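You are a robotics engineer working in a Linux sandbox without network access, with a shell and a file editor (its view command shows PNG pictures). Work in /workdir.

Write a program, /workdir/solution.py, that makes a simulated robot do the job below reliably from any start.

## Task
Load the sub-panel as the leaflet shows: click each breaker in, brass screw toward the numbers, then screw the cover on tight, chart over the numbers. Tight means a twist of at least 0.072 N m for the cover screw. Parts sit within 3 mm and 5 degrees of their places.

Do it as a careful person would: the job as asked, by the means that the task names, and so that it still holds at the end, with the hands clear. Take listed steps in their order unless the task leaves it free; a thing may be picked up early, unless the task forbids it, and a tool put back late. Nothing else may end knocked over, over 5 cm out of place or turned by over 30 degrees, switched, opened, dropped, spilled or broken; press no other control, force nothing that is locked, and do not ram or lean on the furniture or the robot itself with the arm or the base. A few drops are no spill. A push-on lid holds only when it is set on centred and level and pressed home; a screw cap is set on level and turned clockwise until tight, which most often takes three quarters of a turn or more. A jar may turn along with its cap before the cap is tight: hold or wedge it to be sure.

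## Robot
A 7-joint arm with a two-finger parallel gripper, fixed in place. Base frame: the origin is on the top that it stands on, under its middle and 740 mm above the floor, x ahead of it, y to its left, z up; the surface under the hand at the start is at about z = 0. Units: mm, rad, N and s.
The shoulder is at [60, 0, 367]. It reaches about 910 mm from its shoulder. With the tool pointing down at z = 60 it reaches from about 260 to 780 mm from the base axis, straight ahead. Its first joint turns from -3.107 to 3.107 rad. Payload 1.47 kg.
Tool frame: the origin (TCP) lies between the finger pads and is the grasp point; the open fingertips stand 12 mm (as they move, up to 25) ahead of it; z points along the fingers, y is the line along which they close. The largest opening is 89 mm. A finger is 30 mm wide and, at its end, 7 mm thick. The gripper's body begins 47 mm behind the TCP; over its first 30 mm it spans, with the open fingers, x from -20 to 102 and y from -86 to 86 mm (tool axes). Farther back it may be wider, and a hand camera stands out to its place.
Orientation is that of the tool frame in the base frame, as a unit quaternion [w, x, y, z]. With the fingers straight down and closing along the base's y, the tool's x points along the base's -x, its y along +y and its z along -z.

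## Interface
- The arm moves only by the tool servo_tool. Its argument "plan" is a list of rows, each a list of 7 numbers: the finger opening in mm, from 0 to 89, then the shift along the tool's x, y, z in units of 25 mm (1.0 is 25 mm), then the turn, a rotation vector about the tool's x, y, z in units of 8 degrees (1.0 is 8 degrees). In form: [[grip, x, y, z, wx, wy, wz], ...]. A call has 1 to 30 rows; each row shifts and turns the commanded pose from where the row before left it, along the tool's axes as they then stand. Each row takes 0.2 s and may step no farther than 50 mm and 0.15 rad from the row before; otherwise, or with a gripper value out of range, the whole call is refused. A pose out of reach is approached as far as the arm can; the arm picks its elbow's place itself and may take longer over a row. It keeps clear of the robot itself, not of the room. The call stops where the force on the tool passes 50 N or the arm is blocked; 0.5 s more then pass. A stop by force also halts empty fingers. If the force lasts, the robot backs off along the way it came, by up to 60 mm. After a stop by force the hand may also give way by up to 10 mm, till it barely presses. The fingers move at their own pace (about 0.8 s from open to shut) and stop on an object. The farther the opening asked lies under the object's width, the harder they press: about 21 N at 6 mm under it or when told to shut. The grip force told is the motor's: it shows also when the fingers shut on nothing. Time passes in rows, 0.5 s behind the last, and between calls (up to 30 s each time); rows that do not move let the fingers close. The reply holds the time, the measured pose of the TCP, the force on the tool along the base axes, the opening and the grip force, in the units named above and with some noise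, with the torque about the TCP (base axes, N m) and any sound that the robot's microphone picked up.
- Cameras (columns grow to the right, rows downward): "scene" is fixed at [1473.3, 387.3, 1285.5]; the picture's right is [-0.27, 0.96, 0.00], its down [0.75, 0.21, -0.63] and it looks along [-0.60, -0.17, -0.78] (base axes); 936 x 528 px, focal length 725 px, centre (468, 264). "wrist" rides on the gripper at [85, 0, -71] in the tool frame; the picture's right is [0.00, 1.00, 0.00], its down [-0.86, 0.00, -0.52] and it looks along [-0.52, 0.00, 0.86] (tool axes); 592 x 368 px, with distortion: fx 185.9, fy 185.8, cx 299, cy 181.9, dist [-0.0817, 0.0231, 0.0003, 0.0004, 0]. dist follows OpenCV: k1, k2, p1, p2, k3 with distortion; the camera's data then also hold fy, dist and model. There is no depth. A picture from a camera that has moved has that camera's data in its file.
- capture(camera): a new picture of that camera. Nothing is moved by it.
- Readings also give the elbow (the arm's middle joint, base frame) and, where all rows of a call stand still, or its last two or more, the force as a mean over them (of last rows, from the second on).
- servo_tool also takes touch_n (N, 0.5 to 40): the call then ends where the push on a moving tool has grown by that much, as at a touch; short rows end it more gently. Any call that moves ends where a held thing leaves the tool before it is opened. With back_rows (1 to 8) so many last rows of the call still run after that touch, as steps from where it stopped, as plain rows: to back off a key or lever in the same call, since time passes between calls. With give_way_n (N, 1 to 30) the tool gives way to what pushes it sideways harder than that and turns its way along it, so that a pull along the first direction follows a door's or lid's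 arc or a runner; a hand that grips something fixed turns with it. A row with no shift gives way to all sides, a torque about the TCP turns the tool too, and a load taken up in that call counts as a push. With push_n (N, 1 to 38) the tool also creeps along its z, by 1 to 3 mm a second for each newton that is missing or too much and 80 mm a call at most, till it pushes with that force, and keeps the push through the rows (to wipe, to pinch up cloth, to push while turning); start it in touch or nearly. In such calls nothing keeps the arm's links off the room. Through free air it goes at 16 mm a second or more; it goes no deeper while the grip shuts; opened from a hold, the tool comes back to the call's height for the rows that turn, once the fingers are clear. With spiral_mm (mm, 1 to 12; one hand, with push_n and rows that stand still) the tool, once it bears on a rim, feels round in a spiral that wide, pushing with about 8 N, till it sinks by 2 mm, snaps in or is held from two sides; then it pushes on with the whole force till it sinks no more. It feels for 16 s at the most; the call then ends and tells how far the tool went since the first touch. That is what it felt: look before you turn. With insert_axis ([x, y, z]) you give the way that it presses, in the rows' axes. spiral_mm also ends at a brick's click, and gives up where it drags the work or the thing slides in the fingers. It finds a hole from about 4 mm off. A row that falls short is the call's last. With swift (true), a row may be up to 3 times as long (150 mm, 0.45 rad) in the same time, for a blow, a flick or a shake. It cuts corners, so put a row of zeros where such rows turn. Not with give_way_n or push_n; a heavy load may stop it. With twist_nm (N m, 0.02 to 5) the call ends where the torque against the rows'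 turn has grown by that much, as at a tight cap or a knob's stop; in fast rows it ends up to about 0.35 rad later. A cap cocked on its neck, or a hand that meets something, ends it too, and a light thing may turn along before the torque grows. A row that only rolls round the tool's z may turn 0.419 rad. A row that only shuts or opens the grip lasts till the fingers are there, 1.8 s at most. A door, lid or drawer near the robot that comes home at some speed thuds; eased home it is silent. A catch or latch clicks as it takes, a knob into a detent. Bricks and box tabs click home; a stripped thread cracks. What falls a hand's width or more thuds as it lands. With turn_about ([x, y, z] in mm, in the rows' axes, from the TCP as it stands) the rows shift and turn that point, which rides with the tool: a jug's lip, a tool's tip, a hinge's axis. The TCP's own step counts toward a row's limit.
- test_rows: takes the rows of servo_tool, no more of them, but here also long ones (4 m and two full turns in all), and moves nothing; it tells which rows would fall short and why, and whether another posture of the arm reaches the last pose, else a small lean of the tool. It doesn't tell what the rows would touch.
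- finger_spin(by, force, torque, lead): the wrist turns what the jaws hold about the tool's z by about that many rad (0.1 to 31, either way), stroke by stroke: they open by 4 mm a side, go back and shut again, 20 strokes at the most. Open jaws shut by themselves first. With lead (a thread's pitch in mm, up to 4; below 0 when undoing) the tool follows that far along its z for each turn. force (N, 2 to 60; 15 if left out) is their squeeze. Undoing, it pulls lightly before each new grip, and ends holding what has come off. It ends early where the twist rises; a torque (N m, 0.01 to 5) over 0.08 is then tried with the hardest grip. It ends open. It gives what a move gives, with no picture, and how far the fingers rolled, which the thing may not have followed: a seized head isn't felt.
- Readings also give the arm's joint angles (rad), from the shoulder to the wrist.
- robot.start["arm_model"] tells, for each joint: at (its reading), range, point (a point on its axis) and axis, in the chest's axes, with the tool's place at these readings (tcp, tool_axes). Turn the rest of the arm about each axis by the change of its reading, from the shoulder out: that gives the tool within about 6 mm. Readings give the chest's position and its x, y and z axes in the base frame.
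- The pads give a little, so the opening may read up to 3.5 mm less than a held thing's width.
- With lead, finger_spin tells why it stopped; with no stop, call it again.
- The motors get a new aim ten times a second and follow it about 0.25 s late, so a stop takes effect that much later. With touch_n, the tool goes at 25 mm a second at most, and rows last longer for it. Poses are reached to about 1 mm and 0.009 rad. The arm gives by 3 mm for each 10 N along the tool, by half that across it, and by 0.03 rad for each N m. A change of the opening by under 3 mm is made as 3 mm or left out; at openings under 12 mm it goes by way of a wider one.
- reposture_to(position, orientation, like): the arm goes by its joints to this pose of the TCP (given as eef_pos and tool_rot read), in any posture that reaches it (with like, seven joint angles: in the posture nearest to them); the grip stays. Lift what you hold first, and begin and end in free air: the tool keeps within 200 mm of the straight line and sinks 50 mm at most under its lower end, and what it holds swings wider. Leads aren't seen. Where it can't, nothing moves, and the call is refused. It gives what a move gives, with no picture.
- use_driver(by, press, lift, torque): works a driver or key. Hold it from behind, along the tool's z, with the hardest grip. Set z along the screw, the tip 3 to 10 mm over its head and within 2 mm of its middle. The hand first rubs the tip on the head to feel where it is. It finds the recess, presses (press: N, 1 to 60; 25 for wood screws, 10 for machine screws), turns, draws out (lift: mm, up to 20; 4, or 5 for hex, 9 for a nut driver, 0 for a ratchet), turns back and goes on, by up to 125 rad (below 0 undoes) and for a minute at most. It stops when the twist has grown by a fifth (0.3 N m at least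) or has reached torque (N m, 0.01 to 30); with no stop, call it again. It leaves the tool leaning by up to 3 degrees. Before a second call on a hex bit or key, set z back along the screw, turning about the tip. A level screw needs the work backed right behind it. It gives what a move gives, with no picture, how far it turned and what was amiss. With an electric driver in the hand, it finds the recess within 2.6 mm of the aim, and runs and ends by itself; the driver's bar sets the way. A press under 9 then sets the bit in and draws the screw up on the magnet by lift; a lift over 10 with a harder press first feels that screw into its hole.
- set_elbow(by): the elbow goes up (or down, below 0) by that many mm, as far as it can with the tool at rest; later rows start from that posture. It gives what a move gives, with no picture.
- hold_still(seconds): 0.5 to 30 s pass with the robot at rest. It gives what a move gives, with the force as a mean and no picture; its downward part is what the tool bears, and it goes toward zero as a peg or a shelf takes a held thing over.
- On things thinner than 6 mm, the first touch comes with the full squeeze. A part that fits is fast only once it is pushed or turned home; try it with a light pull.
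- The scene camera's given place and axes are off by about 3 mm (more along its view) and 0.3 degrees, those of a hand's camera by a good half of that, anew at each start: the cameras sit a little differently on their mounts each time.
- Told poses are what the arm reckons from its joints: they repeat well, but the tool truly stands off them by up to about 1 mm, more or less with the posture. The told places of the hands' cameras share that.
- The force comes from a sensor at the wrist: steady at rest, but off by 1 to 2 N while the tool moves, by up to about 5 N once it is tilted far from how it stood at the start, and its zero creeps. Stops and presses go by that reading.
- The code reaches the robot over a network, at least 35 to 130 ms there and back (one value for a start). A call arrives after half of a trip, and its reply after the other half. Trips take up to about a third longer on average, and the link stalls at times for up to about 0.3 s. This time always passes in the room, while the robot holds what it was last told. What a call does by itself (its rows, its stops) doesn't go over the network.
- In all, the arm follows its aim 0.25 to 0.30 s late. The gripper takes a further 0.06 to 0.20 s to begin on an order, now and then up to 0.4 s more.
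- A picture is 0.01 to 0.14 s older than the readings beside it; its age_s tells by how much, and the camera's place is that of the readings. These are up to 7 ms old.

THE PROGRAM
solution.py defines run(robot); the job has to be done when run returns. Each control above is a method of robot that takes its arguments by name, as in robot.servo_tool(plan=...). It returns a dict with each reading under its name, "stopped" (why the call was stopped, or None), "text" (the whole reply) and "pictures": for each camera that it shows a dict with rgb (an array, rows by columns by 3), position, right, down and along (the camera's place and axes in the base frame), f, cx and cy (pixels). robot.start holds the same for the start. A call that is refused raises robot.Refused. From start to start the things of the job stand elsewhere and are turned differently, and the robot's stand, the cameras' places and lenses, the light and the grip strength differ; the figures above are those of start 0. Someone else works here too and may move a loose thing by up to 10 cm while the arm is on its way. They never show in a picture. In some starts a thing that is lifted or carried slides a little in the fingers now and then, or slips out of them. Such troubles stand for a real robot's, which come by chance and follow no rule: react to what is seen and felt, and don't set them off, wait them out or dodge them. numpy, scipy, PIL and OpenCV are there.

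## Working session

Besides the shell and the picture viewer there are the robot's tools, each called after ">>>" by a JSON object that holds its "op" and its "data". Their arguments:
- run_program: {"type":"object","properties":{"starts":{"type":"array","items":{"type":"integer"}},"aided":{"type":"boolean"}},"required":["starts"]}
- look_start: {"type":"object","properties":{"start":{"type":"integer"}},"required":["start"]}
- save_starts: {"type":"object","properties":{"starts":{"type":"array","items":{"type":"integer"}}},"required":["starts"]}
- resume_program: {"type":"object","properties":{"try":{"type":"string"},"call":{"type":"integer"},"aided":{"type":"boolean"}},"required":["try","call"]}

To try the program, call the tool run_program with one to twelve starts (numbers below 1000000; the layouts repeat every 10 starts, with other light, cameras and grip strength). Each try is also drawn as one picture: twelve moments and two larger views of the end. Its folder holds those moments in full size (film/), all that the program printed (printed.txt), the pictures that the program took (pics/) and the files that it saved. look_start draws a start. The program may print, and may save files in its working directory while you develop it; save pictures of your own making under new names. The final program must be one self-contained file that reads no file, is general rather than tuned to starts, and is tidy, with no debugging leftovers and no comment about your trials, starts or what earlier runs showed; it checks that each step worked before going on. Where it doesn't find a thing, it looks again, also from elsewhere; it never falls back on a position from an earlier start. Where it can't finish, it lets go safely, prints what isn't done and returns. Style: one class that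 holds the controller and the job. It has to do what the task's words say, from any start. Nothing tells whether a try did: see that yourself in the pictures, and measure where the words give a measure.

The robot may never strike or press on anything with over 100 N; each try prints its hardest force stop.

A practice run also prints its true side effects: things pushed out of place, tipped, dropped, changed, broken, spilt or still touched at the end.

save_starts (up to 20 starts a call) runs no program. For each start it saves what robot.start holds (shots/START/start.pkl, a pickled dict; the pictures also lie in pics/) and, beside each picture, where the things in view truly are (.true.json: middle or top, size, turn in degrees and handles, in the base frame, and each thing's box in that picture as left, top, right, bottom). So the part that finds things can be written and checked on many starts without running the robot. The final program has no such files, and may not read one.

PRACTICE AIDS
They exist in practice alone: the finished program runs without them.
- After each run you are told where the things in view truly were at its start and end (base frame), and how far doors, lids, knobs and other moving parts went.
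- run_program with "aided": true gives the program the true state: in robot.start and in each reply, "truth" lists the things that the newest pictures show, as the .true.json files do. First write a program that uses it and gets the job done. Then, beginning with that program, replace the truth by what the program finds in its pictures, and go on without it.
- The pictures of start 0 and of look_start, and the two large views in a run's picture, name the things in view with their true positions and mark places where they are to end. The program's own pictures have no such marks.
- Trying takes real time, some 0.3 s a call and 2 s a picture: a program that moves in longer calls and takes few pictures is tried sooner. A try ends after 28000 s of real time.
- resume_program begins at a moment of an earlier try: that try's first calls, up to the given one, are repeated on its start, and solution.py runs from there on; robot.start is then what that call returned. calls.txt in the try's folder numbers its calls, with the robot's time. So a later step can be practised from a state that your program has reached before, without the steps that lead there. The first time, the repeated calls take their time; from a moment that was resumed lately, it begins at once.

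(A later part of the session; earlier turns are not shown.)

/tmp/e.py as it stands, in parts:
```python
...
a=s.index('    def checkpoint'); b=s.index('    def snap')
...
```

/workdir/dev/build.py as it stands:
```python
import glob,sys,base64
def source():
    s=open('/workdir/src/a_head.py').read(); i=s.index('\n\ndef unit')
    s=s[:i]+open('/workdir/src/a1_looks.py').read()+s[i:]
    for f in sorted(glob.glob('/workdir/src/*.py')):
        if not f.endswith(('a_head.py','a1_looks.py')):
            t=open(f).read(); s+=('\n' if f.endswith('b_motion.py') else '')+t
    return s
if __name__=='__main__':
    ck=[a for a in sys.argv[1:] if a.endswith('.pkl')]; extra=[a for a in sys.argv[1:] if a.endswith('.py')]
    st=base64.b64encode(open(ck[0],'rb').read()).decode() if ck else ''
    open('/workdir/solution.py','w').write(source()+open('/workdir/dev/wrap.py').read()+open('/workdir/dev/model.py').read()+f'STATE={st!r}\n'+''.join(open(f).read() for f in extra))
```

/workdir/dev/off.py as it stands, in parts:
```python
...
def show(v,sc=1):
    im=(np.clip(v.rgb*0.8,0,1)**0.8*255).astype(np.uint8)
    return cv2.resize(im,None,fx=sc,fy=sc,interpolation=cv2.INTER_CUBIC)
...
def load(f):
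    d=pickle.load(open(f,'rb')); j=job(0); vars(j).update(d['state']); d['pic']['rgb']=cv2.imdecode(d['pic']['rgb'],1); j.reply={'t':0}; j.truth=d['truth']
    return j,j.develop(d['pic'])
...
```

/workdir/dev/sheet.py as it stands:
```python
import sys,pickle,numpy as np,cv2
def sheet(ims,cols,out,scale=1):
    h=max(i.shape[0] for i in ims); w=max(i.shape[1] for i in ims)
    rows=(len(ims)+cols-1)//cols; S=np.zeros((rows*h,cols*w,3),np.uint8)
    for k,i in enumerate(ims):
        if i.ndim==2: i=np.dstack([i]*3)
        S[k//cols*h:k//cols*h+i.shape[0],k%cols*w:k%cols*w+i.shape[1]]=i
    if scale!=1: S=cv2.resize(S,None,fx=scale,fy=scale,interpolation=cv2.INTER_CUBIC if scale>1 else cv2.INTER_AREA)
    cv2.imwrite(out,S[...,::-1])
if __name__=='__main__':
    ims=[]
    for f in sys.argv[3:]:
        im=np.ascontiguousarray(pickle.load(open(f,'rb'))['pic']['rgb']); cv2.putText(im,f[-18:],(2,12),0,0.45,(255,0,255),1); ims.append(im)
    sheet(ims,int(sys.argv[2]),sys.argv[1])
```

```bash
cd /workdir/dev; grep -A30 "stage 11$" ../runs/031_start54/log.txt | cut -c1-130 | grep -v "slid \|carry"; python3 - <<'E'
from off import *
ims=[]
for f in ('031_start51/v0780','031_start51/v0783'):
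    j,v=load(f'/workdir/runs/{f}.pkl'); ims.append(show(v,2)[:620,150:1050])
fs=sorted(glob.glob('/workdir/runs/031_start54/v0[78]*.pkl'))
print([f[-8:-4] for f in fs][:16])
for f in fs[4:6]:
    j,v=load(f); ims.append(show(v,2)[:620,150:1050])
sheet(ims,2,'/workdir/v/a.png')
E
```

```text
704 t1092 CHECKPOINT 704 stage 11
710 t1100 cover 1.0 [-0.29 -0.53 -1.1 ] [755.56 475.99  17.62] [-0.15  0.19]
710 t1100 lift [-31.1   65.     6.57] [ 0.5   0.   -0.87]
721 t1114 gripped [-0.68  0.95 -0.53] 85.7
732 t1131 laid [ 0.49  0.25 10.57] stopped in row 9: the force on the tool changed by as much as was asked; the commanded pose now
741 t1144 cover 0.99 [-0.84 -1.09  1.14] [563.94 129.1   91.19] [ 5.04 -5.19]
741 t1144 panel 0.8 [-0.54 -0.11] [-0.43 16.51 36.29  0.77 11.35 10.08]
746 t1154 slide [149.   0.   0.] [ 0. -0. -1.] [ 11.71 -11.65 -36.29] 21.8
757 t1169 cover 0.99 [0.1  4.19 0.04] [570.94 122.01  91.36] [ 5.15 -4.8 ]
757 t1169 panel 0.81 [0.25 0.03] [-0.58 -0.53 36.76  0.76  8.41  9.96]
763 t1178 slide [-149.   -0.   -0.] [ 0.  0. -1.] [ 5.25 -6.61 -9.96] 21.8
777 t1198 cover 0.98 [ 0.1   1.11 -1.48] [573.08 118.81  90.11] [7.67 0.16]
777 t1198 lift [ 27.12 -65.     3.12] [-0.17  0.   -0.98]
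792 t1216 gripped [-0.51  0.35 -0.26] 85.7
801 t1227 laid [ 1.16 -0.63 15.75] stopped in row 6: the force on the tool changed by as much as was asked; the commanded pose now
809 t1242 cover 0.43 [-1.41  4.26 -2.63] [581.73 108.83 101.07] [-0.43 -7.61]
809 t1242 SETBACK the cover is not where it was
830 t1265 again 0.77 [ 0.57 -0.04  0.  ]
830 t1265 again 0.88 [ 1.85 -2.11 -4.2 ]
830 t1265 breakers 0 of 0
836 t1277 cover 0.96 [-0.66 -0.08 -0.47] [584.51 107.61  96.72] [  0.12 -11.42]
836 t1277 panel 0.84 [-0.13 -0.27] [  0.05 -18.12  29.03   0.1  -13.03  28.42]
841 t1286 slide [149.   0.   0.] [ 0.21 -0.   -0.98] [-12.57  13.05 -29.03] 21.8
855 t1304 cover 0.97 [-0.45  0.78 -2.18] [572.56 119.37  93.7 ] [ 3.66 -7.86]
855 t1304 panel 0.82 [ 0.04 -0.07] [-0.84  5.9  35.21 -0.09 -3.39 16.18]
860 t1313 slide [149.   0.   0.] [ 0.  0. -1.] [  4.69  -3.67 -35.21] 21.8
['0707', '0710', '0738', '0741', '0754', '0757', '0774', '0777', '0806', '0809', '0815', '0818', '0821', '0824', '0827', '0830']
```

View /workdir/v/a.png

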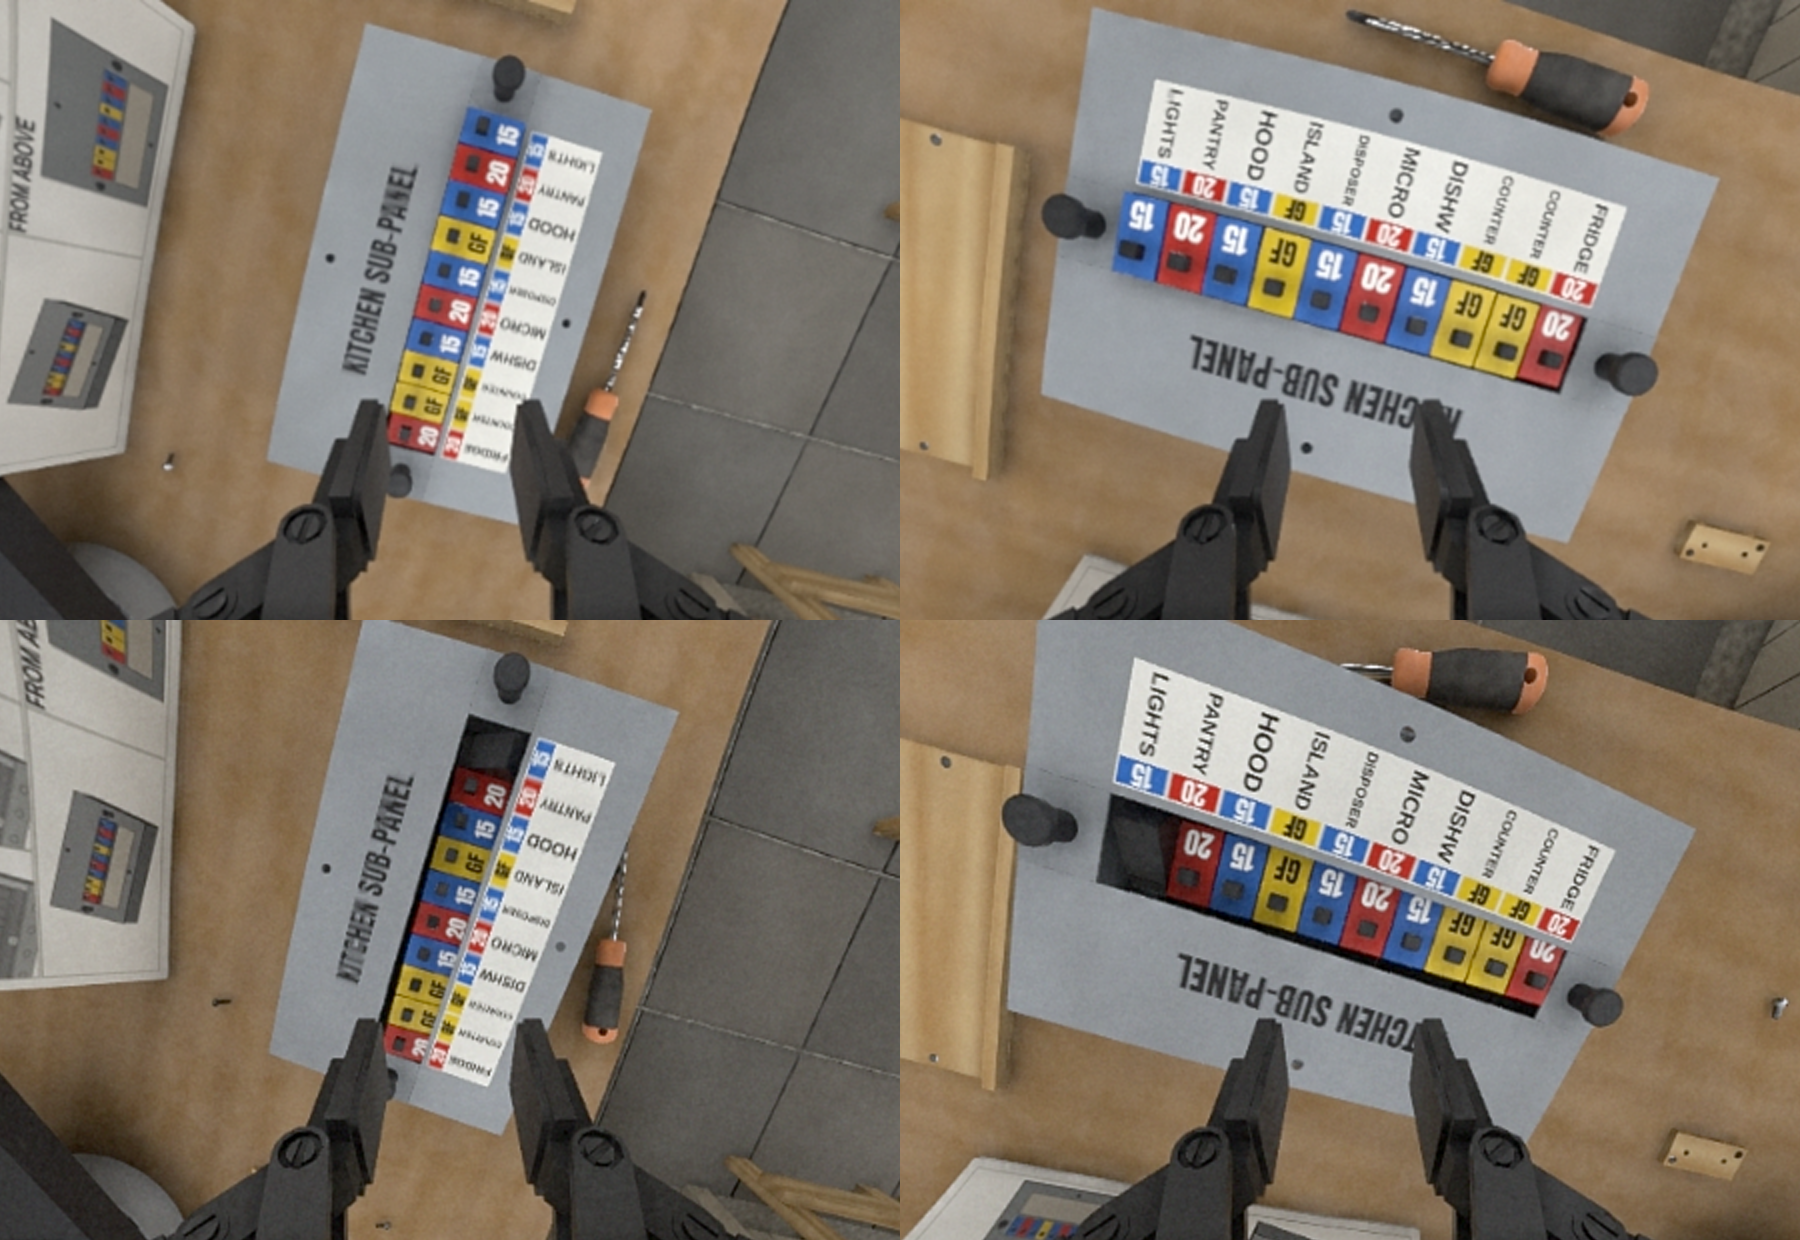

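```bash
cd /workdir; wc -l src/*.py; cat src/a_head.py src/a1_looks.py
```

```text
    57 src/a1_looks.py
   176 src/a2_image.py
    41 src/a3_class.py
   135 src/a_head.py
   302 src/b_motion.py
   166 src/c_sight.py
   244 src/d_find.py
   108 src/e_handle.py
   175 src/f_breakers.py
   127 src/g_cover.py
   139 src/h_screws.py
   163 src/i_driver.py
    71 src/z_run.py
  1904 total
"""Loads the sub-panel: clicks the breakers in, lays the cover on and screws it tight.

Lengths are in mm and angles in rad. A pose is a 4 x 4 matrix in the base frame; a box is a row
(x0, x1, y0, y1, z0, z1) in the frame of the thing that it belongs to.
"""
from itertools import product
from types import SimpleNamespace

import cv2
import numpy as np
from scipy.ndimage import gaussian_filter1d
from scipy.spatial.transform import Rotation

X, Y, Z = np.eye(3)
DEG = np.pi / 180

# The robot: its first joint's axis, the camera in the tool frame, and its own stand.
BASE = np.array([60.0, 0, 0])
SHOULDER, WRIST, REACH = np.array([60.0, 0, 367]), np.array([0, 0, -199.0]), 727.0
EYE, GAZE = np.array([85.0, 0, -71]), np.array([-0.34, 0, 0.94])
STAND = [(-137, 140, -132, 218, 68, 102), (-100, 100, -100, 100, 0, 68),
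         (5, 118, -58, 58, 100, 420), (-150, -60, 120, 210, 100, 1200)]

RUN_UP = 45.0
TIGHT = 0.16  # N m; the job asks for 0.072 at least.

# Panel frame: x from slot 1 to slot 10, the numbers on the -y side, z up from the table.
ORDER = "red yellow yellow blue red blue yellow blue red blue".split()
SLOTS = (np.arange(10) - 4.5) * 25.46
FLOOR, RIM, LUG = 17.0, 66.0, 93.3
PANEL = [(-165, 165, -105, -103, 0, RIM), (-165, 165, 103, 105, 0, RIM),
         (-165, -163, -105, 105, 0, RIM), (163, 165, -105, 105, 0, RIM),
         (-11, 11, -105, -82, 50, RIM), (-11, 11, 82, 105, 50, RIM),
         (-165, 165, -105, 105, 0, 2), (-133, 133, -62, 70, 0, 15),
         (-133, 133, -43, -39, 0, 24), (-133, 133, 39, 43, 0, 24)]

# Breaker frame: as the panel's when seated, from the middle of its foot. Body, head, toggle.
BREAKER = [(-12, 12, -37.5, 37.5, 0, 46), (-12.3, 12.3, -21, 21, 46, 63), (-4.5, 4.5, 2.5, 11.5, 63, 73)]

# Cover frame: as the panel's when screwed on, from the middle of its upper face.
KNOB = 149.0
COVER = [(-168, 168, -108, -22, -2, 0), (-168, 168, 22, 108, -2, 0), (-168, -127.5, -23, 23, -2, 0),
         (127.5, 168, -23, 23, -2, 0), (-160, -138, -11, 11, 0, 24), (138, 160, -11, 11, 0, 24)]

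# Leaflet frame: x along the board's lower edge, y up the leaning board, z out of its face.
LEAFLET = [(-212, 212, 0, 306, -60, 0), (-212, 212, 30, 235, -115, -60), (-212, 212, 60, 165, -170, -115)]

# Screw frame: x toward the tip, from the middle of the head.
SCREW = [(-2, 2, -4.5, 4.5, -4.5, 4.5), (2, 16, -2.5, 2.5, -2.5, 2.5)]

# Driver frame: x toward the tip, from the middle of the handle.
TIP = 159.0
DRIVER = [(-46, 61, -17, 17, -16, 16), (61, TIP, -3, 3, -3, 3)]


def unit(vector):
    return np.asarray(vector, float) / np.linalg.norm(vector, axis=-1, keepdims=True)


def shift(*offset):
    pose = np.eye(4)
    pose[:3, 3] = np.ravel(offset)
    return pose


def turn(rotation_vector):
    pose = np.eye(4)
    pose[:3, :3] = Rotation.from_rotvec(rotation_vector).as_matrix()
    return pose


def flat(position, heading):
    """A pose with z up and x toward the heading."""
    return shift(position) @ turn(Z * heading)


def downward(position, heading, lean=0.0):
    """A tool pose: camera toward the heading, fingers down and leaning toward that side."""
    return flat(position, heading) @ turn(X * np.pi) @ turn(Y * lean)


def carry(pose, points):
    """Points given in the frame of a pose (or of each of many poses), in the outer frame."""
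    points = np.asarray(points, float)
    origin = pose[..., :3, 3] if points.ndim == 1 else pose[..., None, :3, 3]
    return points @ np.swapaxes(pose[..., :3, :3], -1, -2) + origin


def inverse(pose):
    return np.linalg.inv(pose)


def bearing(vector):
    return np.arctan2(np.asarray(vector)[..., 1], np.asarray(vector)[..., 0])


def angle_between(first, second):
    return Rotation.from_matrix(first[:3, :3].T @ second[:3, :3]).magnitude()


def fingertip(opening):
    """How far the fingertips stand ahead of the TCP."""
    return float(np.interp(opening, [0, 8, 20, 30, 45, 60, 75, 89],
                           [24.2, 25, 25.3, 24.9, 23.8, 21.3, 17.2, 12.2]))


def finger_balls(opening):
    """Balls (x, y, z, radius) that fill the finger on the tool's +y side; the blade comes first."""
    y, z = opening / 2, fingertip(opening)
    blade = [(side * (15 - radius), y + radius, z - back, radius)
             for back, radius in ((3.5, 3.5), (13, 4.4), (24, 5.7), (35, 7)) for side in (-1, 0, 1)]
    links = [(x, y + out, z - back, 9) for out, back in ((11, 46), (25, 61)) for x in (-6, 6)]
    return np.array(blade + links + [(0, 45 + 0.33 * opening, -48 - 0.25 * opening, 12)])


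def hand_balls(opening):
    """Balls that fill the whole hand; the first 18 are the ends of the two blades."""
    left = finger_balls(opening)
    right = left * [1, -1, 1, 1]
    body = [(0, -30, -67, 21), (0, 0, -67, 21), (0, 30, -67, 21), (0, -15, -105, 37),
            (0, 15, -105, 37), (0, 0, -140, 44), (92, 0, -82, 19), (68, 0, -106, 9),
            (48, 0, -126, 9), (-42, 0, -106, 19), (-42, 0, -124, 19), (0, 0, -180, 46),
            (0, 0, -215, 46), (0, 0, -247, 50)]
    return np.vstack([left[:9], right[:9], left[9:], right[9:], body])


def box_balls(boxes, radius, pose=np.eye(4)):
    """Balls that roughly fill the boxes of a thing in that pose."""
    balls = []
    for box in np.reshape(boxes, (-1, 3, 2)):
        inset = min(radius, *(box[:, 1] - box[:, 0]) / 2)
        steps = [np.linspace(low + inset, high - inset, int(np.ceil((high - low) / (2 * radius))))
                 for low, high in box]
        balls += [(*carry(pose, point), inset) for point in product(*steps)]
    return np.array(balls)

# How things look. Parts are painted boxes for edge fits; patterns are for finding (see match).
TINTS = {"black": (-0.4, -0.35, -0.25), "white": (0.33, 0.34, 0.33), "red": (1, -1, 0),
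         "yellow": (0.3, 0.7, -1), "blue": (-1, 0, 1), "copper": (1, 0, -0.7),
         "grey": (-1, 0, 1.3), "wood": (1, 0, -1.3)}
MOUNT_PLAY = (2, 2, 2, 0.004, 0.004, 0.004)
ON_TABLE = (20, 20, 0, 0, 0, 0.2)
STABS = [(x - 6.25, x + 6.25, 3.75, 26.35, 15.8, 15.8) for x in SLOTS]
PANEL_PARTS = [("grey", (-165, 165, -105, 105, 0, RIM)), ("white", (-120, 120, 60.4, 68.9, 15.4, 15.4))]
PANEL_PATTERN = [
    ("plain", 1, 17, [(-150, 150, -90, -5), (-150, 150, 35, 90)]),
    ("black", 1, 17, [(-130, 130, -40, 0), (-130, 130, 30, 40)]),
    ("black", -0.5, 17, [(-120, 120, 58, 70)]),
    ("plain", 1, 66, [(-163, 163, -103, -90), (-163, 163, 90, 103), (-163, -150, -90, 90), (150, 163, -90, 90)]),
    ("wood", 1, 66, [(-165, 165, -125, -110), (-165, 165, 110, 125), (-185, -170, -105, 105)])]
COVER_PARTS = [("grey", (-168, 168, -108, 108, -2, 0)), ("white", (-127.5, 127.5, -81.2, -26.2, 0, 0))]
WINDOW = (-127.5, 127.5, -22, 22, 0, 0)
COVER_PATTERN = [
    ("grey", 2, 16, [(-160, 160, 70, 102), (-160, 160, -102, -45), (-160, 160, 28, 42)]),
    ("wood", 1.5, 16, [(-122, 122, -16, 16)]),
    ("plain", -1, 16, [(-122, 122, -37, -28)]),
    ("wood", 1, 16, [(-165, 165, -130, -115), (-165, 165, 115, 130), (-190, -175, -105, 105),
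                     (175, 190, -105, 105)])]
LEAFLET_PATTERN = [("wood", 1, 0, [(-200, 200, -120, -102)])] + [
    (hue, weight, z, [(x0, x1, 0.577 * z - 104, 0.577 * z - 88) for x0, x1 in stretches])
    for z in (15, 120, 245) for hue, weight, stretches in (
        ("grey", 0.5, [(-205, 205)]), ("white", 0.5, [(-205, -150), (150, 205)]),
        ("white", -0.5, [(-260, -218), (218, 260)]))]
DRIVER_PARTS = [("grey", (-32, 33, -15.5, 15.5, 0, 0)), ("copper", (33, 60, -13.5, 13.5, 0, 0)),
                ("grey", (60, 159, -3.1, 3.1, 0, 0))]
DRIVER_PATTERN = [("orange", 1, 18, [(-46, -36, -9, 9)]), ("orange", 1, 16, [(38, 59, -10, 10)]),
                  ("plain", 1, 18, [(-27, 30, -11, 11)]), ("wood", -0.5, 8, [(70, 150, -2, 2)]),
                  ("wood", 0.5, 8, [(70, 150, -16, -8), (70, 150, 8, 16)])]
BREAKER_PATTERNS = {
    "lying": [("head", 1.5, 25, [(16, 30, -19, 19)]), ("black", 1, 25, [(-30, 12, -35, 35)]),
              ("wood", 0.5, 20, [(-32, 14, -48, -41), (-32, 14, 41, 48), (-43, -36, -37, 37)]),
              ("wood", 0.4, 20, [(19, 32, -38, -26), (19, 32, 26, 38)])],
    "upright": [("head", 1.5, 55, [(-11, 11, -19, 19)]), ("wood", -1, 30, [(-11, 11, -36, 36)]),
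                ("black", 0.7, 40, [(-11, 11, -36, -25), (-11, 11, 25, 36)]),
                ("wood", 0.6, 55, [(-34, -20, -37, 37), (20, 34, -37, 37)])],
    "on end": [("head", 1.5, 55, [(17, 30, -11, 11)]), ("black", 1, 72, [(-30, 12, -11, 11)]),
               ("wood", 0.9, 65, [(-32, 32, -30, -17), (-32, 32, 17, 30)])]}
SPECK_PATTERN = [("speck", 2, 4, [(-7, 7, -3, 3)]), ("speck", -1.5, 4, [
    (-20, 20, -17, -10), (-20, 20, 10, 17), (-22, -15, -10, 10), (15, 22, -10, 10)])]
SCREW_PATTERN = [
    ("speck", 1, 4, [(2, 15.5, -2.2, 2.2), (-2, 2, -2.2, 2.2)]),
    ("speck", 0.6, 4, [(-1.8, 1.8, -4.5, -2.5), (-1.8, 1.8, 2.5, 4.5)]),
    ("speck", -1, 4, [(5, 16, -6, -3.2), (5, 16, 3.2, 6)]),
    ("speck", -0.6, 4, [(-6, -3.2, -4, 4), (17, 20, -3, 3), (-2, 2, -9, -6), (-2, 2, 6, 9)])]

# Where the hand goes to see the table: distance from the robot, bearing and lean in degrees.
NEAR_STATIONS = [(400, -70, 8), (450, -38, 12), (450, -5, 12), (450, 30, 12)]
FAR_STATIONS = [(600, 28, 32), (600, -10, 32)]
LOW_STATIONS = [(340, -95, 5), (380, -60, 10), (380, -25, 10), (380, 10, 10), (380, 42, 10), (530, -35, 20),
                (530, 15, 20)]
MORE_STATIONS = [(560, -30, 20), (330, -90, 0), (330, -50, 0), (330, -15, 0), (330, 20, 0),
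                 (520, 15, 15), (580, 45, 30)]
```

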